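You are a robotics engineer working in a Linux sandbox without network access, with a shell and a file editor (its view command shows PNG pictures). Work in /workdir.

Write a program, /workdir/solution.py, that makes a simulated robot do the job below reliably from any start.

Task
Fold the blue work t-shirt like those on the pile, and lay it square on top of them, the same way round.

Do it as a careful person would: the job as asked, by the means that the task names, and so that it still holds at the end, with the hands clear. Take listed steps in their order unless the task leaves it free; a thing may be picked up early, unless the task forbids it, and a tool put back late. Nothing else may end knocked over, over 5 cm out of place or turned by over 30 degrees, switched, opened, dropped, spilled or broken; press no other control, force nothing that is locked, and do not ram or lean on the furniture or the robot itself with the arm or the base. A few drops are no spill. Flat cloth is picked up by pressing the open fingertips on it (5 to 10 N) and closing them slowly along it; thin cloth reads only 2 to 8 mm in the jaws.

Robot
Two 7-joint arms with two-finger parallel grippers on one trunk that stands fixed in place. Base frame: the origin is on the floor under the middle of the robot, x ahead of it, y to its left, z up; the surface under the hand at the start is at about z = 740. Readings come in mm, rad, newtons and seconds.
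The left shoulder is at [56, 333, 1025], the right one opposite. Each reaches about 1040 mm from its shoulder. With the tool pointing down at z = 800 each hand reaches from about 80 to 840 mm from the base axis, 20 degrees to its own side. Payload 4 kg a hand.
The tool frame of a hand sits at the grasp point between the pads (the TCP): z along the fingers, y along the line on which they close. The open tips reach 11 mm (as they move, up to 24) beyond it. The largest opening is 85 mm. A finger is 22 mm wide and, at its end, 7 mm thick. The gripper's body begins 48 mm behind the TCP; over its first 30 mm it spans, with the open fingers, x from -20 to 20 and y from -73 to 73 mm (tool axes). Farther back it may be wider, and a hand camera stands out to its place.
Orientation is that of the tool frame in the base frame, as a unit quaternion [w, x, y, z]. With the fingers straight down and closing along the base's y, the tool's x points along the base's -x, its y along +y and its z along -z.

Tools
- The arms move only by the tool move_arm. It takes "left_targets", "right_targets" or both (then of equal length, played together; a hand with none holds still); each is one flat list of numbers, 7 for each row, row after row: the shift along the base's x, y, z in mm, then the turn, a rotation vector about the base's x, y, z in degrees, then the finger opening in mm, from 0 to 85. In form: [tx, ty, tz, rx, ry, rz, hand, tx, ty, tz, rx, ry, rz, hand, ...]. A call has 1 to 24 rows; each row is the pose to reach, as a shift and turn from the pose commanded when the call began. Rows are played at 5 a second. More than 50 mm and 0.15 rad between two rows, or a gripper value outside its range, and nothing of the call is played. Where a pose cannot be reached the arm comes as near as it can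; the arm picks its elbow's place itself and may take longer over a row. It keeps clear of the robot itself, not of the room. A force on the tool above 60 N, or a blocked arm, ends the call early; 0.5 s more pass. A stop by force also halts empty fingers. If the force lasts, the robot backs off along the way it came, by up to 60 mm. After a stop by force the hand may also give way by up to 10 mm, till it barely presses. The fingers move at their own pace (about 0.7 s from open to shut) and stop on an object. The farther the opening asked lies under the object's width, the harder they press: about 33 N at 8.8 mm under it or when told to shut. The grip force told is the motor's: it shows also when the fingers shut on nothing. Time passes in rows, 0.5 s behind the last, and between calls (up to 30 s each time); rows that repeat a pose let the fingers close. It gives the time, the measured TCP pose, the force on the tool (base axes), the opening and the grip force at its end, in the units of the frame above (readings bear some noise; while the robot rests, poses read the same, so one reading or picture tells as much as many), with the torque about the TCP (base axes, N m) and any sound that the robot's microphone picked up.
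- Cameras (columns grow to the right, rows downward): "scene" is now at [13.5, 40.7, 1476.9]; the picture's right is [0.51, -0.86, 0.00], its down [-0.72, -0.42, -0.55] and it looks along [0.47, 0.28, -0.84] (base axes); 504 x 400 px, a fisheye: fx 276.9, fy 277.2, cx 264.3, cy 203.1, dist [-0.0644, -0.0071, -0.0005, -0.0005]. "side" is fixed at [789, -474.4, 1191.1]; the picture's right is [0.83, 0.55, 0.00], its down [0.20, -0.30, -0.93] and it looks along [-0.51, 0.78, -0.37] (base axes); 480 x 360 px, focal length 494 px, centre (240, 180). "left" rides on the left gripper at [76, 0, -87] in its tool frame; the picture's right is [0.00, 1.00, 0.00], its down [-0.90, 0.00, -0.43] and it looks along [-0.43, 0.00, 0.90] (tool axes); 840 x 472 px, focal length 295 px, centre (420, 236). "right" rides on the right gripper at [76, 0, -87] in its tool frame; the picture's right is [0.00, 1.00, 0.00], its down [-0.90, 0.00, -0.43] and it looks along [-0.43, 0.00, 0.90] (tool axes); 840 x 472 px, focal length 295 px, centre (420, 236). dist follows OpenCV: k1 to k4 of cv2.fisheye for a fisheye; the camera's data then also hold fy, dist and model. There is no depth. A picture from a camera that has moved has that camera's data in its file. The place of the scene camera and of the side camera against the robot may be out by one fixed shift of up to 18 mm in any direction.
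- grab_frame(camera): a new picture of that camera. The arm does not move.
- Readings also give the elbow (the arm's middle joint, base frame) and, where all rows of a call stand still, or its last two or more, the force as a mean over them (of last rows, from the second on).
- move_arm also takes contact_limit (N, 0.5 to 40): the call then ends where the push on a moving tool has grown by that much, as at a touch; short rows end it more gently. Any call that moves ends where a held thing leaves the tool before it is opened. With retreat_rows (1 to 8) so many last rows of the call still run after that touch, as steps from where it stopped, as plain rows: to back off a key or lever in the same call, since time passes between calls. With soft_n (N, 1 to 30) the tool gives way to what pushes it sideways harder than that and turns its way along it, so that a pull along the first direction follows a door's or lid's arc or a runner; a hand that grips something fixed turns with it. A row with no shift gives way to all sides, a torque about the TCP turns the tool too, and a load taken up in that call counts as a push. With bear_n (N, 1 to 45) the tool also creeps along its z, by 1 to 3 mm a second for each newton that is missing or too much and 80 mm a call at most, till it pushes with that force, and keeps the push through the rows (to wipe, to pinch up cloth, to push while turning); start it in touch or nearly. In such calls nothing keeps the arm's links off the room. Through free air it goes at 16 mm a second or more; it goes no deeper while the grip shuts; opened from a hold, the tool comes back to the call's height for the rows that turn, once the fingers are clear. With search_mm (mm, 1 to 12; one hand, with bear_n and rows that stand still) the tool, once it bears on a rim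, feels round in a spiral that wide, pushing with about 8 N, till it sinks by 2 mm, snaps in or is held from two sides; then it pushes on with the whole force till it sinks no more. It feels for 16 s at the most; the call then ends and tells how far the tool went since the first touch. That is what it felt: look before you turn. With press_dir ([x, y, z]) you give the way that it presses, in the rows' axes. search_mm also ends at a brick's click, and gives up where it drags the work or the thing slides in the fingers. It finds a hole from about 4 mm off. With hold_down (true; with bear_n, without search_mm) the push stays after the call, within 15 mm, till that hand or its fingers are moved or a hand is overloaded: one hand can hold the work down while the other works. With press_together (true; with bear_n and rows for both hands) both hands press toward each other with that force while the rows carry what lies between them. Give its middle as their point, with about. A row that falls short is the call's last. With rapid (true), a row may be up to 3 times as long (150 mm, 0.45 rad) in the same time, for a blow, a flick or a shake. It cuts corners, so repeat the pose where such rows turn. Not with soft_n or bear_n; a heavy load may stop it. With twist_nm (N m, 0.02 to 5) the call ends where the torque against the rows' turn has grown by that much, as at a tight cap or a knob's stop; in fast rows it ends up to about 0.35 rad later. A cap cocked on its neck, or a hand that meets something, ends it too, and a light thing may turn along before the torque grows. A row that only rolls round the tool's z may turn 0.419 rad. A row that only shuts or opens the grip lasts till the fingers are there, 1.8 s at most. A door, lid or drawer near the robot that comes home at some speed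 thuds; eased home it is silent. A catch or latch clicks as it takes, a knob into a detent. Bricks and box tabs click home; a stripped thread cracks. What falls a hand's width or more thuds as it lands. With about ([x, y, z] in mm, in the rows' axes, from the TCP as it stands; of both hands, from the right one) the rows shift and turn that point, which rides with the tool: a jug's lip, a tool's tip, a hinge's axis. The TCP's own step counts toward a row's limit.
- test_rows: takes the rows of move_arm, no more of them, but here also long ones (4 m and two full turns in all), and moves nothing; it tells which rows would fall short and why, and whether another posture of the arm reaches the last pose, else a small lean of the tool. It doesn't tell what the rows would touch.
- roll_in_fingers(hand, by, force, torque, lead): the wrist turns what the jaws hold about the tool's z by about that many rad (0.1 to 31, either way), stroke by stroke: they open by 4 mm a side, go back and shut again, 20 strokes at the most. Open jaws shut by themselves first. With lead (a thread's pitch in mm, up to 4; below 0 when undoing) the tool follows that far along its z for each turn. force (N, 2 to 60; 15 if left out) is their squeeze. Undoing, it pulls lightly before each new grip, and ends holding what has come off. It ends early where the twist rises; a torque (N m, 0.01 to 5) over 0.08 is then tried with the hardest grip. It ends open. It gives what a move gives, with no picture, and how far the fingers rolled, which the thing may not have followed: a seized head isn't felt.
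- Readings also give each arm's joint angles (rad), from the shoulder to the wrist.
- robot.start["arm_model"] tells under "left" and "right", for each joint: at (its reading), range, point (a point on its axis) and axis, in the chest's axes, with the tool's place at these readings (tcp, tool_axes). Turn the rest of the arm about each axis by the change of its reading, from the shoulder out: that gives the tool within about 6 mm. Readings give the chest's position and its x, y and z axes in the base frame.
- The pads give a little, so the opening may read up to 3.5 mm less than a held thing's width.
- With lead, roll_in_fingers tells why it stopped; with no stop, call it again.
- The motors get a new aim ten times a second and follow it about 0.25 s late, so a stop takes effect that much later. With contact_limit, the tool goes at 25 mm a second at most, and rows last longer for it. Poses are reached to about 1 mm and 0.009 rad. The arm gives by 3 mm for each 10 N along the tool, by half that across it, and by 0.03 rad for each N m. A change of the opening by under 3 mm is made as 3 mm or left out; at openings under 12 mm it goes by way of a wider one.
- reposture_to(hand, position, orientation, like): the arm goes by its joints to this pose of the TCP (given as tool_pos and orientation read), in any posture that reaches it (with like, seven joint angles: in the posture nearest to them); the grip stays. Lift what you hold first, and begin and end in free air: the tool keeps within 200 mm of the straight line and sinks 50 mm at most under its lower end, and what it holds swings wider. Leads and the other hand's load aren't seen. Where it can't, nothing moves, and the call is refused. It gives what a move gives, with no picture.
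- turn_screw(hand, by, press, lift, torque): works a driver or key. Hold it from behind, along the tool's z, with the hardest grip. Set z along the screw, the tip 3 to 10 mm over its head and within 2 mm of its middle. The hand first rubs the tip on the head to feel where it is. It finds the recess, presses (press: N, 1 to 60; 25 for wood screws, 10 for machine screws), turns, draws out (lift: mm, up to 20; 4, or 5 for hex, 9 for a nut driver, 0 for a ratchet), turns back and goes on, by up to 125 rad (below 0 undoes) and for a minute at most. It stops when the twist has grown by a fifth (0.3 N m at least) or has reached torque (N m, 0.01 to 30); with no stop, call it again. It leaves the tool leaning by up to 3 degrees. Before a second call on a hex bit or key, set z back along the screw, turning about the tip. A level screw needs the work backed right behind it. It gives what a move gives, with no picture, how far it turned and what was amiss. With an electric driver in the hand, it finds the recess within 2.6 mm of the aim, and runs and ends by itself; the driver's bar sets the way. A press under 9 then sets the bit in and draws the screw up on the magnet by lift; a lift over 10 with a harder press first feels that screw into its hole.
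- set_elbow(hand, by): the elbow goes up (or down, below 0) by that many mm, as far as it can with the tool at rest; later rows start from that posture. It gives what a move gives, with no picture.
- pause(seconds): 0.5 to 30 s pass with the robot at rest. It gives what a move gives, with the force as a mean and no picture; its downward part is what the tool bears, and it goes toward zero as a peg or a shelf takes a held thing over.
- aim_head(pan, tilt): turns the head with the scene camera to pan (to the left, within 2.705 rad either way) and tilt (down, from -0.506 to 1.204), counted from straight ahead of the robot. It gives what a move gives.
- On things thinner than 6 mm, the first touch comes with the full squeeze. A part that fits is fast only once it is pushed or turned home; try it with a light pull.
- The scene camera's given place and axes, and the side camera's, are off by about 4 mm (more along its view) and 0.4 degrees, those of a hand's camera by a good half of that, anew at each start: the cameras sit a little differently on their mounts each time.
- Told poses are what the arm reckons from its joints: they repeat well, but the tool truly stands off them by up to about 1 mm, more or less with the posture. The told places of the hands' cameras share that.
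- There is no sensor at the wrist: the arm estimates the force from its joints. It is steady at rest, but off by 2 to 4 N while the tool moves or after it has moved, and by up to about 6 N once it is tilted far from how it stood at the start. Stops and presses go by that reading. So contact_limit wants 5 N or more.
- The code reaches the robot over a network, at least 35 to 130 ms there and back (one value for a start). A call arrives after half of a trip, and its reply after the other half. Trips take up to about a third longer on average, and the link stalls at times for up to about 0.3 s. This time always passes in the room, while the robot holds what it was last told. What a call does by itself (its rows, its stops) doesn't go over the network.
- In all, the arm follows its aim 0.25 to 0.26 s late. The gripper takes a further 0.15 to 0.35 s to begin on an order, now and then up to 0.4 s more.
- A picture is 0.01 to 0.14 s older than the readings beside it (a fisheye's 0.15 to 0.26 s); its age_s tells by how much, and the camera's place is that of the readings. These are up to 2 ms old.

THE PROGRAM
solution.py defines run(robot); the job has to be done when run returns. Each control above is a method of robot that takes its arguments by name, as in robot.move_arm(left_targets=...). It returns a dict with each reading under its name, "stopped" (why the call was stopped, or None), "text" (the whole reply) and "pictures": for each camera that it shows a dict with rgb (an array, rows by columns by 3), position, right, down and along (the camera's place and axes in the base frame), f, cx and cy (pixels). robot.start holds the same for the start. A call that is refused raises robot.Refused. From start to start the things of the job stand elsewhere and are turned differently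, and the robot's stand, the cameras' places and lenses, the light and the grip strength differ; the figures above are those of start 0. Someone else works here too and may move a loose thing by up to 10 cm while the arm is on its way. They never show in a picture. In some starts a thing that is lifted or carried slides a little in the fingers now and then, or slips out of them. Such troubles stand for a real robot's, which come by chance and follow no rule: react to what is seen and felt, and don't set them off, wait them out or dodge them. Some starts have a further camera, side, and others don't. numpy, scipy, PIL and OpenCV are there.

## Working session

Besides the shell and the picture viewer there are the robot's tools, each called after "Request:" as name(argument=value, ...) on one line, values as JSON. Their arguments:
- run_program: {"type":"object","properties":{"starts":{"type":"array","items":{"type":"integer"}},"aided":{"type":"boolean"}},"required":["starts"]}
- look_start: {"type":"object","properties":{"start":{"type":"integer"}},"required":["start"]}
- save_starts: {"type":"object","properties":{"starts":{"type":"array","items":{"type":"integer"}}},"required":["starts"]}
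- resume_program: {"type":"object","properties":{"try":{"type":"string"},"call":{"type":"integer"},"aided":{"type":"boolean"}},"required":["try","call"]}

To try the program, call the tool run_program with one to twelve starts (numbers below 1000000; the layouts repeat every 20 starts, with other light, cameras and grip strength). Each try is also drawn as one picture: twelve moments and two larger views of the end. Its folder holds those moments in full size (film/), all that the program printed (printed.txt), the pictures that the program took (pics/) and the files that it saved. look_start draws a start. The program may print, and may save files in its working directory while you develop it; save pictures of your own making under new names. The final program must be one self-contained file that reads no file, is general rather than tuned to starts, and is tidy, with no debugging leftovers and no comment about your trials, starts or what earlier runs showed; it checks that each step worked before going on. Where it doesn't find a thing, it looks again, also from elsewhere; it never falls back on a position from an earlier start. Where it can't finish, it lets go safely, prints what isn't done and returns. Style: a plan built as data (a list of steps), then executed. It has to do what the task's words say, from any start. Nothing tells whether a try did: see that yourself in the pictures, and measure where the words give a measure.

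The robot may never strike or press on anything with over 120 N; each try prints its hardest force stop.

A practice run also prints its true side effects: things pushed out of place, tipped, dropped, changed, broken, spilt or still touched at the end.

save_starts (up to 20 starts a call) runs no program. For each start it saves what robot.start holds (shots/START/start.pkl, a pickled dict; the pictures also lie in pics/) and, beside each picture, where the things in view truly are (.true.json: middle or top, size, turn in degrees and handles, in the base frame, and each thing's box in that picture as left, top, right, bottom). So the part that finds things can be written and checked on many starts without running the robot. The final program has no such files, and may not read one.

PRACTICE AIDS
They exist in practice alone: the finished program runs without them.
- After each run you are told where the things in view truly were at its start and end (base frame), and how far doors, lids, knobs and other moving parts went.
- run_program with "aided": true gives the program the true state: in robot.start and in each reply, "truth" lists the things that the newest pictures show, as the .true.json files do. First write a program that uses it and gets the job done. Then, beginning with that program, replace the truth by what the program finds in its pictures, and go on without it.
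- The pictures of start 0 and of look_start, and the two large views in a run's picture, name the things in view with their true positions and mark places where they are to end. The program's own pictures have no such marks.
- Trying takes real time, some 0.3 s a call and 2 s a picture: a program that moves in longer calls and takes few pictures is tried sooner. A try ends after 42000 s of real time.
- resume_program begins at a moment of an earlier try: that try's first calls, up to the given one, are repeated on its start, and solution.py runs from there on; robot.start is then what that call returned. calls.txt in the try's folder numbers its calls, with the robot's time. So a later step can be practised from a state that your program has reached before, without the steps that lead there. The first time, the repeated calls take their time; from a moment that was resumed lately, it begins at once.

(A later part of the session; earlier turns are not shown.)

```bash
cd /workdir && cat src/b_vision.py
```

```text
# -------------------------------------------------------------------- vision

CELL = 2.0
GRID = np.stack(np.meshgrid(np.arange(100, 1100, CELL), np.arange(-1200, 1000, CELL), indexing="ij"), -1)
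LAST_FREE_ROW = 280         # below this row of a hand's picture come its fingers


def cell_of(points):
    cells = np.round((np.asarray(points)[..., :2] - GRID[0, 0]) / CELL).astype(int)
    return tuple(np.moveaxis(np.clip(cells, 0, np.array(GRID.shape[:2]) - 1), -1, 0))


def filled(polygon):
    mask = np.zeros(GRID.shape[:2], np.uint8)
    return cv2.fillPoly(mask, [np.int32(np.stack(cell_of(polygon)[::-1], -1))], 1) > 0


def grown(mask, by):
    return ndimage.distance_transform_edt(~mask) * CELL <= by


def blobs(mask, least_area):
    """The connected parts of a mask, the largest first."""
    labels, _ = ndimage.label(mask)
    areas = np.bincount(labels.ravel())[1:] * CELL ** 2
    return [labels == i + 1 for i in np.argsort(-areas) if areas[i] >= least_area]


class TopView:
    """Pictures laid flat on one level and joined into a map."""

    def __init__(self, pictures, level):
        self.eyes = np.array([picture["position"] for picture in pictures], float)
        self.level = level
        self.rgb = np.zeros(GRID.shape[:2] + (3,), np.float32)
        best = np.zeros(GRID.shape[:2])
        for picture in pictures:
            rays = np.dstack([GRID, np.full(best.shape, level)]) - picture["position"]
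            depth = np.maximum(rays @ picture["along"], 1)
            column = picture["cx"] + picture["f"] * (rays @ picture["right"]) / depth
            row = picture["cy"] + picture["f"] * (rays @ picture["down"]) / depth
            rgb = np.float32(picture["rgb"])
            margin = np.min([column, rgb.shape[1] - 1 - column, row, LAST_FREE_ROW - row], axis=0)
            better = margin > best
            self.rgb[better] = cv2.remap(rgb, np.float32(column), np.float32(row), cv2.INTER_LINEAR)[better]
            best = np.maximum(best, margin)
        self.seen = best > 0
        red, green, blue = np.moveaxis(self.rgb, -1, 0)
        self.warmth = (red - blue) / (red + blue + 20)
        cloth_warmth = np.median(np.append(self.warmth[self.warmth < -0.25], -0.25))
        dye = ndimage.binary_opening((self.warmth < 0.42 * cloth_warmth) & (blue > green))
        self.cloth = ndimage.binary_fill_holes(dye)
        self.logo = self.cloth & ~dye & (green > 1.5 * np.median(green[dye] if dye.any() else 0))

    def hidden_by(self, corners, top):
        """What a block with these corners, standing on the map's level, covers in it."""
        tops = [eye[:2] + (corners - eye[:2]) * (eye[2] - self.level) / (eye[2] - top) for eye in self.eyes]
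        return filled(cv2.convexHull(np.float32(np.vstack([corners, *tops])))[:, 0])

    def surface_around(self, mask):
        """The stretch of bare top, of one colour, that a thing lies on, with the thing."""
        ring = grown(mask, 40) & ~grown(self.cloth, 10) & self.seen
        hue = self.rgb[..., 0] / (self.rgb[..., 1] + 10)
        alike = self.seen
        for colour, spread in ((self.warmth, 0.07), (hue, 0.12)):
            alike = alike & (np.abs(colour - np.median(colour[ring])) < spread)
        top = blobs(ndimage.binary_opening(alike | grown(mask, 20), iterations=3), 0)[0]
        return ~np.any(blobs(~top, 2500), axis=0)


Box = namedtuple("Box", "frame length width")


class Shape:
    """A piece of cloth as seen from above."""

    def __init__(self, mask):
        self.mask, self.points = mask, GRID[mask]
        self.centre, self.area = self.points.mean(axis=0), len(self.points) * CELL ** 2
        self.depth = ndimage.distance_transform_edt(mask) * CELL

    def farthest(self, angle, inset=0.0):
        """The point farthest along a heading of those that lie at least inset inside."""
        points = GRID[self.depth > inset]
        along = points @ toward(angle)
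        return points[along > along.max() - CELL].mean(axis=0)

    def reach(self, origins, direction):
        """How far the cloth goes on from each origin in a direction."""
        inside = self.mask[cell_of(np.asarray(origins)[..., None, :] + np.outer(np.arange(800), direction))]
        return np.argmin(inside, axis=-1).astype(float)

    def across(self, frame, u, band):
        """How far the cloth goes to the left and to the right of a frame's axis, over a band around u."""
        along = frame.at(u + np.arange(-band / 2, band / 2 + 1, 10))
        return np.array([np.median(self.reach(along, side * frame.v)) for side in (1, -1)])

    def corners(self, angle, inset=0.0):
        """The left and the right corner, as seen along a heading, of the end that lies the other way."""
        for _ in range(2):
            left, right = self.farthest(angle + 135), self.farthest(angle - 135)
            angle = heading(left - right) - 90
        return self.farthest(angle + 135, inset), self.farthest(angle - 135, inset)

    def spine(self):
        """The line of symmetry of a shirt that lies with its collar away: a frame at the collar, and the length."""
        frame, along = Frame(self.centre, 0), np.arange(-340, 341, 10.0)
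        for _ in range(3):
            left, right = (self.reach(frame.at(along), side * frame.v) for side in (1, -1))
            back, front = (np.median(self.reach(frame.at(0, [-60, 0, 60]), side * frame.u)) for side in (-1, 1))
            rows = (along > 50 - back) & (along < front - 70)
            slope, offset = stats.siegelslopes((left - right)[rows] / 2, along[rows])[:2]
            frame = frame.moved(0, offset, np.degrees(slope))
        top = self.reach(frame.at(0, np.arange(-100, 101, 5.0)), frame.u).max()
        return frame.moved(top), top + back

    def collar_offset(self, frame):
        """How far to the left of the spine the collar's middle lies, going by its two tips; 0 if they do not show."""
        across = np.arange(-170, 171, 2.0)
        outline = self.reach(frame.at(-130, across), frame.u)
        sharpness = np.minimum(2 * outline[9:-9] - outline[:-18] - outline[18:], 35)
        middle, half = np.meshgrid(np.arange(-50, 51, 2.0), np.arange(56, 71, 2.0))
        score = sum(np.interp(middle + side * half, across[9:-9], sharpness) for side in (1, -1))
        return middle.flat[np.argmax(score)] if score.max() > 36 else 0.0

    def box(self, frame):
        """The rectangle of a folded shirt around a rough frame; it takes in the collar's tips."""
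        along = np.arange(-100, 101, 10.0)
        for _ in range(3):
            left, right = (self.reach(frame.at(along), side * frame.v) for side in (1, -1))
            front, back = (self.reach(frame.at(0, along), side * frame.u) for side in (1, -1))
            slope = np.mean([np.median(edge[10:] - edge[:-10]) for edge in (left, -right, back)]) / 100
            front, back, left, right = front.max(), np.median(back), np.median(left), np.median(right)
            frame = Frame(frame.at((front - back) / 2, (left - right) / 2), frame.angle + np.degrees(slope))
        return Box(frame, front + back, left + right)
```

```bash
cd /workdir && sed -n 1,420p src/c_steps.py
```

```text
# ------------------------------------------------------------------ handwork

Grip = namedtuple("Grip", "place yaw tilt", defaults=(0.0,))


class Job:
    """What is known of the table, and the moves that the steps are made of."""

    def __init__(self, robot):
        self.arms = Arms(robot)
        self.table = NOMINAL_TABLE
        self.open_x = 500.0         # hands move sideways only nearer than this
        self.near = self.far = self.left = self.right = self.middle = self.room = None
        self.pile = self.pile_top = self.stack = None
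        self.pile_heading = 0.0     # as it was found
        self.pushed = 0.0           # how far the pile has been pushed to its left
        self.view = self.shirt = None
        self.heading = 0.0          # from the shirt's hem or fold toward its collar
        self.faults = []

    def way_out(self, hand):
        x, y, z = self.arms.tip(hand)
        ways = [Way(np.array([x, y, max(z, self.table + 120)]))]
        return ways + [Way(np.array([self.open_x, y, max(z, self.table + 220)]))] * int(x > self.open_x)

    def way_in(self, hand, place, yaw, opening):
        ways = self.way_out(hand)
        if np.linalg.norm(self.arms.tip(hand)[:2] - place) < 200:
            ways = ways[:1]
        elif place[0] > self.open_x:
            ways.append(Way(np.array([self.open_x, place[1], self.table + 220]), yaw, opening))
        return ways + [Way(lifted(place, self.table + 120), yaw, opening)]

    def take_pictures(self, y):
        """Two pictures from high over the table, of its near and of its far half."""
        arms, ends = self.arms, {"left": parked("left"), "right": looking(y, 6)}
        arms.move({hand: self.way_out(hand) + [end] for hand, end in ends.items()})
        for hand, end in ends.items():
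            if arms.is_wound_up(hand):
                arms.unwind(hand, end)
        near_half = arms.picture("right")
        arms.move({"right": looking(y, 28)})
        return [near_half, arms.picture("right")]

    def see_shirt(self):
        frame, length, width = self.pile
        corners = frame.at(np.array([-1, -1, 1, 1]) * (length / 2 + 12) + 6, np.array([-1, 1, 1, -1]) * (width / 2 + 10))
        for y in self.middle + self.pushed / 2 + np.array([-60, -260, 140]):
            view = TopView(self.take_pictures(y), self.table + 5)
            found = blobs(view.cloth & ~view.hidden_by(corners, self.pile_top), 15000)
            if found:
                self.view, self.shirt = view, Shape(found[0])
                return self.shirt
        raise Trouble("the shirt is not to be seen")

    def see_pile(self, frame, top):
        """The outline of the pile around a rough frame."""
        for y in frame.origin[1] + np.array([0, 80]):
            view = TopView(self.take_pictures(y), top - 10)
            for mask in blobs(view.cloth & ~grown(self.shirt.mask, 10) if self.shirt else view.cloth, 50000):
                box = Shape(mask).box(frame)
                if 300 < box.length < 460 and 220 < box.width < 360:
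                    self.view = view
                    return box
        raise Trouble("the pile's outline is not to be seen")

    def is_unmoved(self, hand, place):
        """Whether the hand's camera sees the cloth around a place as it was at the last look."""
        before, now = self.view.cloth, TopView([self.arms.picture(hand)], self.view.level)
        around = (np.linalg.norm(GRID - place, axis=-1) < 55) & now.seen & ~(grown(before, 14) & grown(~before, 14))
        return (before != now.cloth)[around].sum() <= 0.3 * around.sum()

    def set_down(self, grips, opening, freedom=45, thickness=0.0, force=7, check=True):
        """Brings the open fingertips down on places and presses them on."""
        arms, ends = self.arms, {}
        for hand, grip in grips.items():
            tip = lifted(grip.place, self.table + thickness + 7 - shortening(opening))
            pose, yaw = (level_pose(hand, tip, grip.yaw, freedom, grip.tilt) if freedom
                         else (natural_pose(hand, tip, grip.yaw), grip.yaw))
            sag = np.abs(pose.as_matrix()[2, :2]) @ [11, opening / 2 + 3]
            ends[hand] = Way(tip + [0, 0, sag], yaw, opening, pose)
        arms.move({hand: self.way_in(hand, end.tip[:2], end.yaw, opening) for hand, end in ends.items()})
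        if check and not all(self.is_unmoved(hand, grip.place) for hand, grip in grips.items()):
            raise Trouble("the shirt has been moved")
        arms.move({hand: [end._replace(tip=end.tip + [0, 0, 25]), end] for hand, end in ends.items()})
        arms.press(grips, force)

    def feel_height(self, place, about):
        arms = self.arms
        arms.move({"right": self.way_in("right", place, 0, 36) + [Way(lifted(place, about + 22))]})
        if not arms.touch_down("right", self.table - 30):
            raise Trouble("the hand found nothing under it")
        arms.press(["right"], 5)
        return arms.tip("right")[2]

    def take(self, grip_for, hands, opening, least=1.2, **setting):
        """Presses the open fingertips on the cloth and closes them along it; a hand that gets too little tries wider."""
        arms = self.arms
        for attempt in range(3):
            wide = opening + 12 * attempt
            self.set_down({hand: grip_for(hand, wide) for hand in hands}, wide, check=attempt == 0, **setting)
            arms.shut_slowly(hands, 7)
            stuck = [hand for hand in hands if arms.squeeze(hand) < 12]
            if stuck:       # the fingers can only close up once they are off the table
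                arms.move({hand: arms.shifted(hand, [0, 0, 8]) for hand in stuck}, rest=2)
            empty = [hand for hand in hands if arms.width(hand) < max(least - 0.4 * attempt, 1.2)]
            arms.holding |= set(hands) - set(empty)
            if not empty:
                return
            arms.set_fingers(empty, opening)
            hands = empty
        raise Trouble("the cloth did not come into the fingers")

    def pinch(self, grips, opening=38):
        """Pinches the cloth up at given places, and farther inside if that fails."""
        def grip_for(hand, wide):
            place, yaw, _ = grips[hand]
            return Grip(place + 0.75 * (wide - opening) * unit(self.shirt.centre - place), yaw)
        self.take(grip_for, list(grips), opening)

    def take_edges(self, spots, yaw, opening, tilt, least):
        """Takes all layers at the edge ahead of each hand's frame, with one finger just beyond that edge."""
        def grip_for(hand, wide):
            spot = spots[hand]
            beyond = self.shirt.reach(spot.at(0, [-10, 0, 10]), spot.u).max() + 8
            if spot.u[0] < -0.5:
                beyond = min(beyond, (self.near + 6 - spot.origin[0]) / spot.u[0])
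            return Grip(spot.at(beyond - wide / 2), yaw, tilt * np.sign(wrapped(yaw - spot.angle)))
        self.take(grip_for, HANDS, opening, least, freedom=9, thickness=3, force=8)

    def release(self, hands, opening=34, brush=(0, 0), aside=(0, 0)):
        """Opens the fingers, brushes along the cloth, rises and steps aside."""
        self.arms.set_fingers(hands, opening)
        self.arms.move({hand: [Way(self.arms.tip(hand) + lifted(shift, z)) for shift, z in
                               ((brush, 0), (brush, 85), (aside, 120))] for hand in hands})

    def carry(self, path, half, yaw=None, skew=0.0, **options):
        """Moves both hands side by side along (frame, z, slope) entries.

        With skew the left hand holds that much more cloth than the mean, and the right one that much less.
        It is made up for in the direction of the slope, which is 0 ahead and 90 upward.
        """
        def way(side, frame, z, slope=90):
            ahead, up = side * skew * toward(slope)
            return Way(lifted(frame.at(ahead, side * half), z + up), None if yaw is None else frame.angle + yaw)
        self.arms.move({hand: [way(SIDE[hand], *entry) for entry in path] for hand in HANDS}, **options)

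    def fold_over(self, targets, height=20, **leaving):
        """Takes what the hands hold over in an arch to the targets, and lets go."""
        ways = {}
        for hand, target in targets.items():
            start, end = self.arms.tip(hand), lifted(target, self.table + height)
            end[2] = max(end[2], self.table + clearance(natural_pose(hand, end, self.arms.at[hand].yaw)))
            rise = np.array([0, 0, 8 + 0.38 * np.linalg.norm(end - start)])
            ways[hand] = [Way(start + share * (end - start) + up * rise)
                          for share, up in ((0.1, 0.32), (0.5, 1), (0.88, 0.36), (1, 0))]
        self.arms.move(ways, step=32)
        self.release(targets, **leaving)

    def slide(self, grips, frames, opening):
        """Presses the fingertips on the cloth and slides it from the first frame through the others."""
        arms, start = self.arms, frames[0]
        self.set_down(grips, opening, freedom=0, thickness=5, force=5)
        frames = [one.part_way(other, share) for one, other in zip(frames, frames[1:])
                  for share in np.linspace(0, 1, 2 + int(abs(other.angle - one.angle) / 16))[1:]]
        arms.move({hand: [Way(lifted(frame.at(*start.local(grip.place)), arms.tip(hand)[2]),
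                              grip.yaw + frame.angle - start.angle) for frame in frames]
                   for hand, grip in grips.items()}, step=28, bear_n=5, press_dir=DOWN)
        arms.move({hand: arms.raised(hand, 90) for hand in grips})

    def push_pile(self, shift):
        """Pushes the pile that far to its left (or right) with the sides of the open fingers."""
        arms, side = self.arms, np.sign(shift)
        box, frame = self.stack or self.pile, Frame(self.pile.frame.origin, self.pile_heading)
        frame = frame.moved(0, frame.local(box.frame.origin)[1])

        def beside(v):
            tip = lifted(frame.at(0, v), self.table - 2)
            return Way(tip, frame.angle - 90, 85, level_pose("right", tip, frame.angle - 90, 0, pitch=-15 * side)[0])
        for gap in (23, 34, 44):
            start = -side * (box.width / 2 + gap)
            entry = beside(start)
            arms.move({"right": self.way_in("right", entry.tip[:2], entry.yaw, 85)
                       + [entry._replace(tip=lifted(entry.tip, self.pile_top + 20))]})
            arms.touch_down("right", self.table - 2)
            if arms.tip("right")[2] < self.table + 16:
                break
        else:
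            raise Trouble("the fingers did not get down beside the pile")
        end = shift - side * (self.pile.width / 2 + 11)
        arms.move({"right": [beside(v) for v in np.linspace(start, end, 2 + int(abs(shift) / 55))[1:]]}, step=14)
        back = lifted(-side * 10 * frame.v, 0)
        arms.move({"right": [arms.shifted("right", back), Way(arms.tip("right") + back + [0, 0, 110])]})
        seen = self.see_pile(frame.moved(0, shift), self.pile_top)
        self.pushed += frame.local(seen.frame.origin)[1]
        return seen

    def let_go(self):
        """Lays down what is still held, on the free table if it hangs high, and takes the hands away."""
        arms, held = self.arms, sorted(self.arms.holding)
        free = [hand for hand in HANDS if hand not in held]
        arms.holding.clear()
        with suppress(Trouble):
            if free and held:
                arms.set_fingers(free, 40)
                arms.move({hand: self.way_out(hand) + [parked(hand)] for hand in free})
            if any(arms.tip(hand)[2] > self.table + 280 for hand in held):
                y = self.middle + self.pushed / 2
                places = {hand: (self.near + 250, y + SIDE[hand] * 130 * (len(held) - 1)) for hand in held}
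                arms.move({hand: Way(lifted(place, arms.tip(hand)[2])) for hand, place in places.items()})
            if held:
                arms.move({hand: arms.raised(hand, min(self.pile_top + 15 - arms.tip(hand)[2], 0)) for hand in held})
        with suppress(Trouble):
            arms.set_fingers(HANDS, 40)
            arms.move({hand: self.way_out(hand) for hand in HANDS})


# --------------------------------------------------------------------- steps

LENGTH = 678.0              # of the shirt pulled straight, from its hem to the tips of its collar
BODY = 235.0                # from its middle line to a side seam
HANG = 630.0                # from the grips at the hem to the shoulders
LAY = 630.0                 # how far the hands come back as they lay the shirt out
BITE = 30.0                 # what the grip at the hem and the bend of the fold take of the length
# The hands' ways as they open the heap: from the table's near edge, from its middle, and over it.
OPENING = {"left": [(100, 240, 438), (20, 298, 590), (50, 298, 515), (330, 290, 350), (390, 222, 138), (390, 222, 28)],
           "right": [(100, -180, 438), (20, -272, 550), (50, -267, 475), (335, -228, 305), (435, -238, 160), (450, -238, 80)]}
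# What the laid-out shirt covers, from the middle of its collar.
OUTLINE = np.array([(-30, 225), (-90, 265), (-160, 265), (-240, 265), (-290, 235), (-420, 230),
                    (-30, -225), (-110, -282), (-220, -282), (-290, -238), (-420, -238)], float)


def survey(job):
    """Finds the pile by its print, feels the heights, and maps the free table."""
    arms = job.arms
    ahead = np.mean([arms.robot.start[hand + "_tool_pos"][1] for hand in HANDS])
    arms.unwind("left", parked("left"))
    arms.unwind("right", looking(ahead, 6))
    for y in ahead + np.array([0, -400, 400]):
        view = TopView(job.take_pictures(y), job.table + 30)
        logos = blobs(grown(view.logo, 10), 4000)
        if logos:
            break
    else:
        raise Trouble("the pile is not to be seen")
    rough = Frame(GRID[logos[0]].mean(axis=0), 0)
    job.pile_top = job.feel_height(rough.origin, job.table + 80)
    frame, length, width = job.pile = job.see_pile(rough, job.pile_top)
    job.pile_heading = frame.angle
    job.right = frame.at(np.array([-length / 2, length / 2]), width / 2 + 8)[:, 1].max()
    job.middle = job.right + 330
    heap = job.see_shirt()
    top, rows = Shape(job.view.surface_around(heap.mask)), np.arange(-60, 61, 10.0)
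    job.room = top.depth
    job.near, job.far = (heap.centre[0] + way * np.median(top.reach(Frame(heap.centre, 0).at(0, rows), [way, 0]))
                         for way in (-1, 1))
    job.left = job.middle + np.median(top.reach(Frame((job.near, job.middle), 0).at(np.arange(50, 250, 10.0)), [0, 1]))
    job.middle, job.open_x = (job.left + job.right) / 2, job.near + 400
    bare = Shape(top.mask & ~heap.mask & (GRID[..., 0] < job.open_x))
    job.table = job.feel_height(bare.points[np.argmax(bare.depth[bare.mask])], job.table + 10)
    job.see_shirt()


def is_spread(shirt):
    """Whether the shirt lies drawn out, with the two corners of its hem toward the robot."""
    across = np.subtract(*shirt.corners(0))
    return shirt.area > 110000 and 300 < np.linalg.norm(across) < 540 and abs(heading(across) - 90) < 35


def open_by_sleeves(job):
    """Lifts the heap by its two loose ends and draws it out, so that the hem comes to lie in front."""
    heap = job.shirt
    if is_spread(heap):
        return
    angle = heading(np.subtract(*heap.corners(0))) - 90
    job.pinch({"left": Grip(heap.farthest(angle + 150, 17), 0), "right": Grip(heap.farthest(angle - 125, 11), 0)}, 40)
    origin = np.array([job.near, job.middle, job.table])
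    job.arms.move({hand: [job.arms.raised(hand, 180)] + [Way(origin + point) for point in path[:2]]
                   for hand, path in OPENING.items()}, rest=8)
    job.arms.move({hand: [Way(origin + point) for point in path[2:]] for hand, path in OPENING.items()}, step=32)
    job.release(HANDS, 40)
    if not is_spread(job.see_shirt()):
        raise Trouble("the hem does not lie open")


def hem_travel(job):
    """How far the hem has to go up for the fold to leave the length of those on the pile."""
    return 2 * (LENGTH - BITE - job.pile.length - 4)


def landing(job):
    """Where the collar can come down, within reach and clear of the things around.

    If the hands can come back past the table's edge, the hem is to hang over it and draw the shirt smooth.
    """
    wanted = job.near + 490 if job.near > NEAREST_X + 10 else job.far - 20
    best, best_worth = None, -np.inf
    for x in np.arange(job.far - 20, job.near + 484, -10):
        for y in job.middle + np.arange(-160, 61, 5):
            frame = Frame((x, y), heading((LAY, min(y - job.right - 255, 0))))
            gap = job.room[cell_of(frame.at(*OUTLINE.T))].min()
            reached = (all(distance(hand, frame.at(0, SIDE[hand] * 200)) < 965 for hand in HANDS)
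                       and distance("left", frame.at(NEAREST_X + hem_travel(job) - x, 95)) < 1005)
            worth = 2 * min(gap, 45) - abs(x - wanted) - 0.01 * abs(y - job.middle) - 300 * (gap == 0)
            if reached and worth > best_worth:
                best, best_worth = frame, worth
    if best is None:
        raise Trouble("there is no room to lay out the shirt")
    return best


def is_flat(shirt):
    """Whether the body has its full width and both sleeves are out."""
    frame, _ = shirt.spine()
    sleeves, body = frame.at(np.arange(-250, -90, 10.0)), frame.at(np.arange(-440, -290, 10.0))
    return all(shirt.reach(sleeves, side * frame.v).max() > 245 and np.median(shirt.reach(body, side * frame.v)) > 200
               for side in (1, -1))


def lay_face_down(job):
    """Lifts the shirt by its hem and lays it toward the robot, collar first; once more if it is not flat then."""
    for _ in range(2):
        if not is_spread(job.shirt):
            raise Trouble("the hem does not lie open", back_to=open_by_sleeves)
        corners = job.shirt.corners(0)
        angle = heading(np.subtract(*corners)) - 90
        job.take_edges({hand: Frame(corner, angle).moved(30, -SIDE[hand] * 60, turn=SIDE[hand] * 90)
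                        for hand, corner in zip(HANDS, corners)}, angle, 48, tilt=4, least=2.7)
        start, land = Frame(np.mean([job.arms.tip(hand) for hand in HANDS], axis=0), angle), landing(job)
        half = BODY - 42
        job.carry([(start.part_way(land, share), job.table + z)
                   for share, z in ((0.28, 240), (0.66, 575), (0.9, HANG + 105), (1, HANG + 45))], half, rest=5)
        end = max(-LAY, (NEAREST_X - land.at(0, -half)[0]) / land.u[0])
        job.carry([(land.moved(u), job.table + z) for u, z in
                   ((-5, HANG + 12), (end + 100, end + LAY + 115), (end, end + LAY + 15), (end, 15))], half, step=38)
        job.release(HANDS)
        shirt = job.see_shirt()
        if is_flat(shirt) or land.at(end)[0] < job.near + 20:
            break
    if (job.view.logo & shirt.mask).sum() * CELL ** 2 > 1000:
        raise Trouble("the shirt lies face up")
    if shirt.area < 380 * shirt.spine()[1] or shirt.spine()[1] < 400:
        raise Trouble("the shirt does not lie flat")


def fold_in(job, frame, about, spread, half, forward=None):
    """Folds in what stands out beyond half from a frame's axis, near a place along it. Tells whether anything did.

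    Forward tells for each hand how far its piece is to go toward the collar on the way.
    """
    places = GRID[(job.shirt.depth > 22) & (job.room > 36)]
    u, v = frame.local(places).T
    grips, targets = {}, {}
    for hand, side in SIDE.items():
        too_far = np.linalg.norm(places - SHOULDER[hand][:2], axis=1) > 900
        cramped = (job.room[cell_of(places + [-10, 64 * side])] < 8) & (side > 0)       # the pile on the right is low
        best = np.argmax(side * v - (u - about) ** 2 / spread - 1000 * (too_far | cramped))
        excess = side * v[best] + 22 - half
        if excess > 20:
            grips[hand] = Grip(places[best], -20 * side)
            target = frame.at(u[best] + (forward[hand] if forward else 0), v[best] - side * max(2 * (excess - 28), excess + 15))
            targets[hand] = np.maximum(target, [NEAREST_X, -np.inf])
    if grips:
        job.pinch(grips)
        for hand, target in targets.items():
            job.fold_over({hand: target}, aside=SIDE[hand] * 150 * frame.v + np.clip(-330 - about, -80, 80) * frame.u)
        job.see_shirt()
    return bool(grips)


def check_sides(job, first, last, excess):
    """Makes sure that the sides stand out by no more than excess between two shares of the length from the collar."""
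    frame, length = job.shirt.spine()
    along = frame.at(-length * np.linspace(first, last, 30))
    if max(job.shirt.reach(along, side * frame.v).max() for side in (1, -1)) > job.pile.width / 2 + excess:
        raise Trouble("a side still stands out")


def widest(job, first, last):
    """Where the shirt is widest between two shares of its length, and how much wider than the pile it is there."""
    frame, length = job.shirt.spine()
    along = -length * np.linspace(first, last, 40)
    widths = sum(job.shirt.reach(frame.at(along), side * frame.v) for side in (1, -1))
    return along[np.argmax(widths)], widths.max() - job.pile.width


def half_width(job):
    """How far from the middle line the sides are folded; the folds spread a little as they settle."""
    return job.pile.width / 2 - 8


def fold_sleeves(job):
    """Folds in the sleeves about the line from the middle of the hem to the middle of the collar."""
    frame, _ = job.shirt.spine()
    offset = job.shirt.collar_offset(frame)
    fold_in(job, frame.moved(0, offset, heading((LENGTH, offset))), -160, 150, half_width(job), dict.fromkeys(HANDS, 8))
    check_sides(job, 0.1, 0.3, 70)


def slide_up(job):
    """Slides the shirt away by its shoulders if its hem hangs over the table's edge."""
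    frame, length = job.shirt.spine()
    if frame.at(-length)[0] > job.near + 12:
        return
    by = max(job.near + 24 + LENGTH - frame.origin[0], 15)
    place = frame.at(by - 120)
    hand = min(HANDS, key=lambda hand: distance(hand, place))
    job.slide({hand: Grip(frame.at(-120), bearing(hand, place))}, [frame, frame.moved(by)], 85)
    if job.see_shirt().spine()[1] < LENGTH - 70:
        raise Trouble("the hem has not come up on the table")


def fold_lower_sides(job):
    """Folds in the sides near the hem, so that their corners come to lie on it."""
    frame, length = job.shirt.spine()
    corners = frame.local(job.shirt.corners(frame.angle))[:, 0]
    fold_in(job, frame, 55 - length, 60, half_width(job) - 8, dict(zip(HANDS, np.clip(-length - corners, -35, 10))))
    check_sides(job, 0.85, 0.95, 50)
```

```bash
cd /workdir && sed -n 420,600p src/c_steps.py; cat src/dev_tail.py; cat dev/exp.py; cat exp/e41.py; cat dev/build.sh
```

```text
    check_sides(job, 0.85, 0.95, 50)


def draw_in_seams(job):
    """Takes the side seams, which lie on top now, farther in where the sides bulge between the sleeves and the hem."""
    (frame, length), half = job.shirt.spine(), half_width(job)
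    waist = frame.moved(-0.53 * length)
    edges = job.shirt.across(waist, 0, 140)
    bulging = {hand: edge for hand, edge in zip(HANDS, edges) if edge > half + 9 and edges.sum() > job.pile.width + 4}
    for hand, edge in bulging.items():
        side, near_seam = SIDE[hand], min(2 * edge - BODY + 45, edge - 22)
        job.pinch({hand: Grip(waist.at(0, side * near_seam), -20 * side)})
        job.fold_over({hand: waist.at(0, side * (near_seam - 2 * (edge - half) - 10))}, aside=side * 180 * waist.v)
    if bulging:
        job.see_shirt()


def tuck_in(job):
    """Takes in whatever still sticks out at the sides."""
    for _ in range(2):
        about, excess = widest(job, 0.08, 0.95)
        if excess < 20 or not fold_in(job, job.shirt.spine()[0], about, 300, half_width(job)):
            return
    if widest(job, 0.08, 0.95)[1] > 60:
        raise Trouble("a side still stands out")


def fold_in_half(job):
    """Draws the hem taut toward the robot and folds it up below the collar."""
    arms, (frame, length) = job.arms, job.shirt.spine()
    if length > job.pile.length + 60:
        sides = {u: job.shirt.across(frame, u, 40) for u in (-100, 50 - length)}
        chest, hem = (frame.at(u, (left - right) / 2) for u, (left, right) in sides.items())
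        frame, half = Frame(chest, heading(chest - hem)).moved(100), max(sides[50 - length].mean() - 24, 85)
        job.heading = frame.angle
        job.take_edges({hand: frame.moved(80 - length, side * half, turn=180) for hand, side in SIDE.items()},
                       frame.angle - 90, 52, tilt=5, least=2.4)
        held = np.mean([frame.local(arms.tip(hand))[0] for hand in HANDS])
        travel = hem_travel(job) - 1.5 * max(held + length - 18, 0)     # less for a hem that is held farther in
        nearest = (NEAREST_X - frame.at(0, np.array([-half, half]))[:, 0].min()) / frame.u[0]
        farthest = next(u for u in np.arange(0, -500, -5.0) if distance("left", frame.at(u, half)) < 1005)
        taut = max(min(held - 100, farthest - travel), nearest)
        job.carry([(frame.moved(taut), job.table + 14)], half, step=28)
        slack = max(np.clip(LENGTH - length, 0, 35) - (held - taut), 0)
        end = min(taut + travel - slack, farthest)
        job.fold_over({hand: frame.at(end, side * half) for hand, side in SIDE.items()}, height=30,
                      brush=22 * frame.u, aside=22 * frame.u)
        job.see_shirt()
    if abs(pack(job).length - job.pile.length) > 60:
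        raise Trouble("the folded shirt has not the length of those on the pile")


def pack(job):
    return job.shirt.box(Frame(job.shirt.centre, job.heading))


def pile_shift(job, reach=1005):
    """How far the pile has to come to the left for both hands to reach over its far end."""
    frame, length, _ = job.pile
    return next(shift for shift in np.arange(0, 700, 10.0)
                if distance("left", frame.at(length / 2 + 25, shift + 105)) < reach)


def turn_round(job):
    """Turns the folded shirt on the table, a quarter at a time, till its collar lies toward the robot."""
    last_y = min(job.right + max(255, pile_shift(job) + 215), job.left - 165)
    y = min(last_y, job.left - 255)
    quarters = [([Frame((job.near + 250, y), -90)], (-115, 90), (95, -90)),
                ([Frame((job.near + 185, at), -180) for at in sorted({y, last_y})], (-115, -90), (95, 90))]
    for goals, left, right in quarters:
        if job.heading > goals[0].angle + 20:
            frame = pack(job).frame
            job.slide({"left": Grip(frame.at(*left), 45), "right": Grip(frame.at(*right), 45)}, [frame] + goals, 40)
            job.heading = goals[0].angle
            job.see_shirt()
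            if abs(pack(job).length - job.pile.length) > 60:
                raise Trouble("the shirt has not turned as it should")


def bring_pile_near(job):
    """Looks at the pile again, and pushes it toward the shirt if the left hand cannot reach over it."""
    job.pile = job.see_pile(job.pile.frame, job.pile_top)
    gap = job.pile.frame.local(job.shirt.points)[:, 1].min() - job.pile.width / 2
    shift = min(pile_shift(job), gap - 35)
    if shift > 0:
        job.pile = job.push_pile(shift + 10)
        job.see_shirt()
    if pile_shift(job, 1060) > 0:
        raise Trouble("the pile is out of reach")


def lay_on_pile(job):
    """Lifts the folded shirt by its fold and lays it on the pile, collar first and face up."""
    arms, (frame, length, width) = job.arms, pack(job)
    fold, half = frame.moved(-length / 2, turn=180), min(width / 2 - 35, 100)
    with suppress(Trouble):     # leaves room for the left arm to reach across
        arms.unwind("right", arms.at["right"], RIGHT_ELBOW_OUT)
    job.take_edges({hand: fold.moved(-80, side * half) for hand, side in SIDE.items()}, fold.angle - 90, 52, tilt=11, least=5)
    left, right = (fold.local(arms.tip(hand))[0] for hand in HANDS)
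    start, skew = fold.moved((left + right) / 2), np.clip((left - right) / 2, -12, 12)
    hang = np.clip(length, job.pile.length - 20, job.pile.length + 30) - 14
    end = job.pile.frame.moved(7 - hang / 2)
    over, top = end.moved(hang + 15), job.pile_top
    job.carry([(start.moved(-10), job.table + 90, 20), (start.moved(-60), job.table + 260, 60),
               (start.moved(-60), top + hang + 34), (over.moved(-10), top + hang + 34), (over, top + hang + 24)],
              half + 2, -90, skew, step=40, rest=3)
    job.carry([(over.moved(-3), top + hang), (end.moved(60), top + 72, 150), (end, top + 15, 180)],
              half + 2, -90, skew, step=35)
    job.release(HANDS, 40)
    job.shirt, job.pile_top = None, top + 20


def check_pile(job):
    """Makes sure that the shirt lies face up on the pile, with its edges on the pile's."""
    frame, length, width = job.pile
    job.stack = job.see_pile(frame, job.pile_top)
    ends = np.array([[-1, 1, 0, 0], [0, 0, -1, 1]]) / 2
    edges = frame.local(job.stack.frame.at(*(ends * [[job.stack.length], [job.stack.width]])))
    off = np.abs(edges.T * np.abs(2 * ends) - ends * [[length], [width]]).max()
    if off > 25:
        job.faults.append("an edge of the shirt lies %.0f mm off the pile's" % off)
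    if (job.view.logo & (np.linalg.norm(GRID - frame.origin, axis=-1) < 130)).sum() * CELL ** 2 < 1000:
        job.faults.append("the shirt's print does not show on top")


def put_pile_back(job):
    for _ in range(3):
        if abs(job.pushed) < 25:
            return
        job.stack = job.push_pile(8 * np.sign(job.pushed) - job.pushed)
    raise Trouble("the pile does not go back to its place")


PLAN = [
    ("find the pile, the shirt and the free table", survey),
    ("open the shirt by its sleeves", open_by_sleeves),
    ("lay it out face down", lay_face_down),
    ("fold in the sleeves", fold_sleeves),
    ("bring the hem on to the table", slide_up),
    ("fold in the lower sides", fold_lower_sides),
    ("draw the side seams straight", draw_in_seams),
    ("tuck in what sticks out", tuck_in),
    ("fold it in half", fold_in_half),
    ("turn it round on the table", turn_round),
    ("bring the pile within reach", bring_pile_near),
    ("lay the shirt on the pile", lay_on_pile),
    ("check how it lies", check_pile),
    ("put the pile back in its place", put_pile_back),
]
RETRIES, MOST_SETBACKS = 2, 5


def run(robot):
    job, setbacks, index, upset = Job(robot), Counter(), 0, False
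    steps = [step for _, step in PLAN]
    while index < len(PLAN):
        name, step = PLAN[index]
        print("step:", name)
        try:
            if upset and 0 < index <= steps.index(lay_on_pile):
                job.see_shirt()
            step(job)
            index, upset = index + 1, False
        except Trouble as trouble:
            print("trouble:", trouble)
            setbacks[name] += 1
            job.let_go()
            if setbacks[name] > RETRIES or sum(setbacks.values()) > MOST_SETBACKS:
                break
            index, upset = steps.index(trouble.back_to or step), True
    left_over = job.faults + [name for name, _ in PLAN[index:]]
    print("not done: " + "; ".join(left_over) if left_over else "done")

# ======================= development only =======================
import time as _time, traceback as _tb
_LOG = open("log.txt", "w")
def print(*a):
    _LOG.write(" ".join(str(np.round(x, 1).tolist() if isinstance(x, (np.ndarray, float, np.floating)) else x) for x in a) + "\n"); _LOG.flush()
class _Spy:
    def __init__(s, robot):
        s._r, s.start, s.Refused, s._n, s._t = robot, robot.start, robot.Refused, 0, _time.time()
    def __getattr__(s, name):
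        def call(**kw):
            import sys
            f, names = sys._getframe(1), []
            while f and len(names) < 2:
                if f.f_code.co_name not in ("_play", "move", "<genexpr>", "call", "picture", "set_fingers", "<dictcomp>", "press", "shut_slowly", "_call", "take"): names.append(f.f_code.co_name)
                f = f.f_back
            if names[-1] == "lay_on_pile" and not getattr(_Spy, "aimed", 0):
                _Spy.aimed = 1; s._r.aim_head(pan=-0.65, tilt=0.6); s._n += 1
            r = getattr(s._r, name)(**kw); s._n += 1
            if name == "aim_head": return r
            if name == "grab_frame":
                for t in r.get("truth", []) or []:
                    if "work" in t["name"] and r["pictures"][kw["camera"]]["along"][0] > 0 and r["pictures"][kw["camera"]]["position"][2] > 1300:
                        print("     truth", {k: np.round(v).astype(int).tolist() for k, v in t.items() if k in ("centre", "size", "own_corners", "neck", "top_z", "yaw")}, t.get("lies_open"), "pic", s._n)
                return r
            out = f"{s._n} [{names[1] if len(names) > 1 else ''}.{names[0]}] real {_time.time() - s._t:.0f} t {r['t']:.1f} " + ("TOUCH" if "changed by" in (r["stopped"] or "") else (r["stopped"] or "")[:80])
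            for h in HANDS:
                if h + "_targets" in kw or kw.get("hand") == h:
                    w, x, y, z = r[h + "_orientation"]; R = Rotation.from_quat([x, y, z, w])
                    out += f" | {h[0]} {np.round(np.array(r[h + '_tool_pos']) + R.apply([0, 0, TIP])).astype(int).tolist()} lean {np.degrees(np.arccos(min(1, -R.apply([0, 0, 1])[2]))):.0f} F {r[h + '_wrist_force']} w {r[h + '_grip_width']} g {r[h + '_finger_force']}"
                    j = r[h + "_joint angles"]
                    if max(abs(j[0]), abs(j[2]), abs(j[4]), abs(j[6]) - 0.8) > 2 or j[1] < -0.5: out += f" J {np.round(j, 1).tolist()}"
            extra = [l for l in r["text"].split("\n") if "short" in l or "sound" in l or "microphone" in l or "could not" in l]
            print(out, *(extra or ()))
            if names[0] == "carry" and kw["left_targets"][-7:] == kw["left_targets"][-14:-7]: s._r.grab_frame(camera="scene"); s._n += 1
            return r
        return call
_run = run
def run(robot):
    p = list(robot.start["left_tool_pos"]) + list(robot.start["right_tool_pos"])
    k = min(_POSES, key=lambda k: sum(abs(a - b) for a, b in zip(_POSES[k], p)), default=None)
    globals().update(VARIANTS.get(k, {}))
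    print("variant", k, VARIANTS.get(k))
    try:
        _run(_Spy(robot))
    except Exception:
        print(_tb.format_exc())
# usage: exp.py extra.py  -> solution.py that skips the survey and runs EXP[start] (a list of step functions)
import sys,pickle,re
exec(open('/workdir/dev/vt.py').read().split("def pics")[0].split("exec(compile")[1].split("\n",1)[1])
src=''.join(open('/workdir/src/'+f).read() for f in ('a_base.py','b_vision.py','c_steps.py'))
extra=open(sys.argv[1]).read()
g={}; exec(src+extra,g); ks=list(g['EXP'])
poses={k:[float(x) for h in ('left','right') for x in pickle.load(open(f'/workdir/shots/{k}/start.pkl','rb'))[h+'_tool_pos']] for k in ks}
src+=f'''
_POSES, _OFF, VARIANTS = {poses}, {OFF}, {{}}
_real_survey = survey
def survey(job):
    arms = job.arms; dx, dy = _OFF[_K % 20]
    job.table, job.pile_top = 741.0, 778.0
    job.pile = Box(Frame((481 + dx, -351 + dy), 0.5), 357.0, 275.0); job.pile_heading = 0.5
    job.near, job.far, job.left, job.right = 299 + dx, 990 + dx, 460 + dy, -203 + dy
    job.middle, job.open_x = (job.left + job.right) / 2, job.near + 400
    arms.unwind("left", parked("left")); arms.unwind("right", looking(job.middle - 60, 6))
    job.see_shirt()
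    job.room = Shape(job.view.surface_around(job.shirt.mask)).depth
{extra}
'''+open('/workdir/src/dev_tail.py').read().replace('''    print("variant"''','''    globals()["_K"] = k
    PLAN[:] = [("setup", survey)] + [(f.__name__, f) for f in EXP[k]]
    if lay_on_pile not in EXP[k]: globals()["lay_on_pile"] = lambda job: None; PLAN.append(("end", globals()["lay_on_pile"]))
    print("variant"''')
open('/workdir/solution.py','w').write(src); print(ks)
ALL = [open_by_sleeves, lay_face_down, fold_sleeves, slide_up, fold_lower_sides, draw_in_seams, tuck_in, fold_in_half]
EXP = {k: ALL for k in (4, 5, 19, 0, 2, 10, 9, 14, 18, 3, 6, 1)}
#!/bin/bash
cd /workdir/src
python3 - > /tmp/poses.py <<'X'
import pickle
exec(open('variants.py').read())
print('_POSES =', {k: [float(x) for h in ('left', 'right') for x in pickle.load(open(f'../shots/{k}/start.pkl', 'rb'))[h + '_tool_pos']] for k in VARIANTS})
X
cat a_base.py b_vision.py c_steps.py variants.py /tmp/poses.py dev_tail.py > ../solution.py
```

```bash
cd /workdir && ls runs | tail -40; ls runs/041_start4; cat runs/041_start19/log.txt | cut -c1-300 | tail -40; ls dev; nproc; df -h . | tail -1
```

```text
033_start155
034_start0
034_start1
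034_start15
034_start19
034_start4
034_start6
035_start128
035_start139
035_start142
035_start143
035_start147
035_start150
036_start150
037_start150
038_start150
039_start0
039_start11
039_start13
039_start17
039_start3
039_start8
040_start0
040_start11
040_start12
040_start13
040_start14
040_start16
040_start17
040_start3
040_start4
040_start5
040_start8
040_start9
041_start0
041_start10
041_start19
041_start2
041_start4
041_start5
calls.txt
film.png
log.txt
printed.txt
solution.py
54 [fold_in.fold_over] real 1524 t 136.0  | r [708, -429, 757] lean 0 F [-0.7, -0.2, 1.6] w 4.8 g 28.0
55 [fold_over.release] real 1540 t 137.2  | r [709, -429, 756] lean 0 F [-1.3, 0.8, 0.2] w 33.9 g 0.1
56 [fold_over.release] real 1556 t 139.9  | r [625, -575, 876] lean 0 F [-2.5, -0.3, 1.7] w 33.9 g 0.1
57 [see_shirt.take_pictures] real 1560 t 145.2  | l [389, 609, 1093] lean 1 F [-2.5, -0.3, -0.7] w 33.6 g 0.0 | r [354, -380, 1195] lean 6 F [-1.7, -0.6, 1.3] w 82.8 g 0.0
59 [see_shirt.take_pictures] real 1562 t 147.2  | r [475, -382, 1232] lean 28 F [-1.5, -0.6, 1.2] w 82.8 g 0.1
     truth {'centre': [569, -402, 751], 'top_z': 784, 'own_corners': [[245, -635, 742], [273, -168, 752], [744, -341, 751], [735, -452, 752]], 'neck': [855, -405, 742]} 0.6 pic 60
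step: slide_up
step: fold_lower_sides
61 [pinch.set_down] real 1566 t 153.2  | l [287, -195, 854] lean 7 F [-1.7, 0.9, -0.6] w 36.9 g 0.1 | r [272, -602, 857] lean 0 F [-0.6, 0.1, 1.7] w 37.5 g 0.0
64 [pinch.set_down] real 1574 t 154.8  | l [286, -195, 743] lean 0 F [-0.9, -0.1, 3.8] w 37.2 g 0.8 | r [273, -602, 744] lean 0 F [-2.5, -0.9, 3.5] w 37.5 g 0.4
65 [pinch.set_down] real 1588 t 156.0  | l [287, -195, 743] lean 0 F [-2.1, 0.4, 7.6] w 37.2 g 0.5 | r [274, -602, 743] lean 0 F [-3.2, -1.1, 6.3] w 38.1 g 0.0
66 [fold_in.pinch] real 1701 t 164.2  | l [286, -197, 744] lean 0 F [-1.4, -2.5, 7.5] w 7.2 g 4.1 | r [272, -601, 745] lean 0 F [-1.8, 0.9, 5.9] w 7.2 g 2.7
67 [fold_in.pinch] real 1724 t 165.9  | l [286, -194, 748] lean 0 F [-1.7, -1.8, -2.1] w 3.6 g 27.5 | r [273, -602, 751] lean 0 F [-2.5, 1.0, 1.2] w 3.6 g 27.1
68 [fold_in.fold_over] real 1769 t 169.2  | l [247, -334, 756] lean 13 F [-1.2, -0.5, 1.0] w 3.6 g 27.6
69 [fold_over.release] real 1784 t 170.4  | l [247, -334, 755] lean 13 F [-1.8, -1.0, -2.7] w 33.6 g 0.0
70 [fold_over.release] real 1819 t 173.2  | l [330, -186, 875] lean 0 F [-0.7, 0.9, -0.2] w 33.6 g 0.1
71 [fold_in.fold_over] real 1847 t 175.4  | r [247, -442, 760] lean 13 F [-1.4, 0.1, 4.0] w 3.6 g 27.3
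72 [fold_over.release] real 1861 t 176.6  | r [247, -442, 760] lean 13 F [-1.5, 0.5, 3.8] w 33.6 g 0.1
73 [fold_over.release] real 1876 t 178.7  | r [323, -595, 880] lean 0 F [-1.0, 1.2, 2.7] w 33.6 g 0.0
74 [see_shirt.take_pictures] real 1880 t 184.1  | l [390, 608, 1095] lean 1 F [-3.1, 0.0, -0.8] w 33.6 g 0.0 | r [355, -382, 1199] lean 6 F [-1.9, -1.1, 1.3] w 85.2 g 0.0
76 [see_shirt.take_pictures] real 1882 t 185.4  | r [476, -381, 1236] lean 28 F [-1.9, 1.2, 1.3] w 85.2 g 0.0
     truth {'centre': [562, -401, 751], 'top_z': 785, 'own_corners': [[214, -464, 762], [226, -320, 755], [744, -341, 751], [734, -452, 755]], 'neck': [855, -405, 742]} 0.4 pic 77
step: draw_in_seams
step: tuck_in
step: fold_in_half
78 [take_edges.set_down] real 1887 t 192.3  | l [241, -266, 867] lean 15 F [-0.2, 0.9, -2.3] w 51.3 g 0.1 | r [261, -476, 877] lean 0 F [-0.7, 1.6, 2.0] w 54.0 g 0.1
79 [take_edges.set_down] real 1888 t 193.6  | l [234, -308, 856] lean 15 F [-1.9, 0.4, -1.5] w 51.3 g 0.1 | r [251, -481, 860] lean 1 F [-0.4, -0.3, 2.7] w 51.3 g 0.1
82 [take_edges.set_down] real 1896 t 195.4  | l [234, -308, 747] lean 6 F [-0.3, -1.8, -0.6] w 51.3 g 0.3 | r [250, -481, 752] lean 15 F [-0.3, 1.9, 2.3] w 51.3 g 0.5
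83 [take_edges.set_down] real 1912 t 196.6  | l [234, -308, 741] lean 5 F [-0.6, 1.1, 6.0] w 51.6 g 1.1 | r [251, -480, 750] lean 15 F [-0.8, 1.9, 2.8] w 51.3 g 0.2
84 [fold_in_half.take_edges] real 2100 t 208.6  | l [236, -310, 746] lean 6 F [-0.5, 0.1, 7.2] w 6.3 g 17.5 | r [250, -481, 748] lean 15 F [0.1, 0.7, 5.7] w 2.4 g 12.7
85 [fold_in_half.carry] real 2130 t 210.4  | l [234, -309, 750] lean 16 F [1.4, -2.6, 2.0] w 5.1 g 27.5 | r [230, -480, 754] lean 12 F [1.6, 0.0, 1.8] w 2.4 g 12.3
86 [fold_in_half.fold_over] real 2192 t 216.0  | l [784, -322, 765] lean 58 F [-1.6, 0.5, 0.1] w 5.1 g 28.0 | r [781, -495, 769] lean 8 F [-0.7, 0.4, -0.2] w 2.4 g 12.5
87 [fold_over.release] real 2207 t 217.4  | l [784, -324, 765] lean 58 F [-1.0, 0.5, 1.7] w 33.9 g 0.2 | r [781, -496, 769] lean 8 F [-0.5, 1.4, 0.0] w 34.5 g 0.2
88 [fold_over.release] real 2228 t 219.6  | l [806, -324, 885] lean 63 F [-2.5, 1.3, -1.0] w 33.9 g 0.1 | r [802, -496, 889] lean 15 F [-1.1, 1.4, 2.0] w 34.5 g 0.0
89 [see_shirt.take_pictures] real 2232 t 225.7  | l [436, 398, 1062] lean 1 F [-1.6, -0.6, -1.1] w 33.9 g 0.1 | r [410, -408, 1144] lean 2 F [-0.3, 0.5, 0.3] w 73.5 g 0.1
90 [see_shirt.take_pictures] real 2232 t 227.4  | l [387, 609, 1093] lean 1 F [-1.8, 1.9, 0.3] w 33.9 g 0.0 | r [355, -381, 1198] lean 6 F [-1.9, 0.2, 2.1] w 85.2 g 0.1
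92 [see_shirt.take_pictures] real 2234 t 228.8  | r [476, -381, 1236] lean 28 F [-1.8, 0.7, 1.1] w 85.2 g 0.0
     truth {'centre': [688, -405, 756], 'top_z': 799, 'own_corners': [[766, -500, 749], [857, -364, 756], [760, -349, 749], [744, -454, 753]], 'neck': [866, -414, 742]} 0.2 pic 93
step: end
done
build.sh
checks.py
cmp.py
collar.py
collar2.py
collar3.py
dry.py
e1.py
e10.py
e11.py
e2.py
e3.py
e4.py
e5.py
e6.py
e7.py
e8.py
e9.py
ends.py
exp.py
geo.py
ghost.py
grips.py
half.py
hemview.py
lays.py
lens.py
lg.sh
lib0.py
lib1.py
lib2.py
lib3.py
looks.py
mk.sh
mont.py
o1.py
pilelook.py
prof.py
res.py
room.py
seq.py
slant.py
spine.py
stages.py
stand.py
views.py
vt.py
wid.py
zoom.py
2
/dev/vda        252G  2.2G   79G   3% /
```

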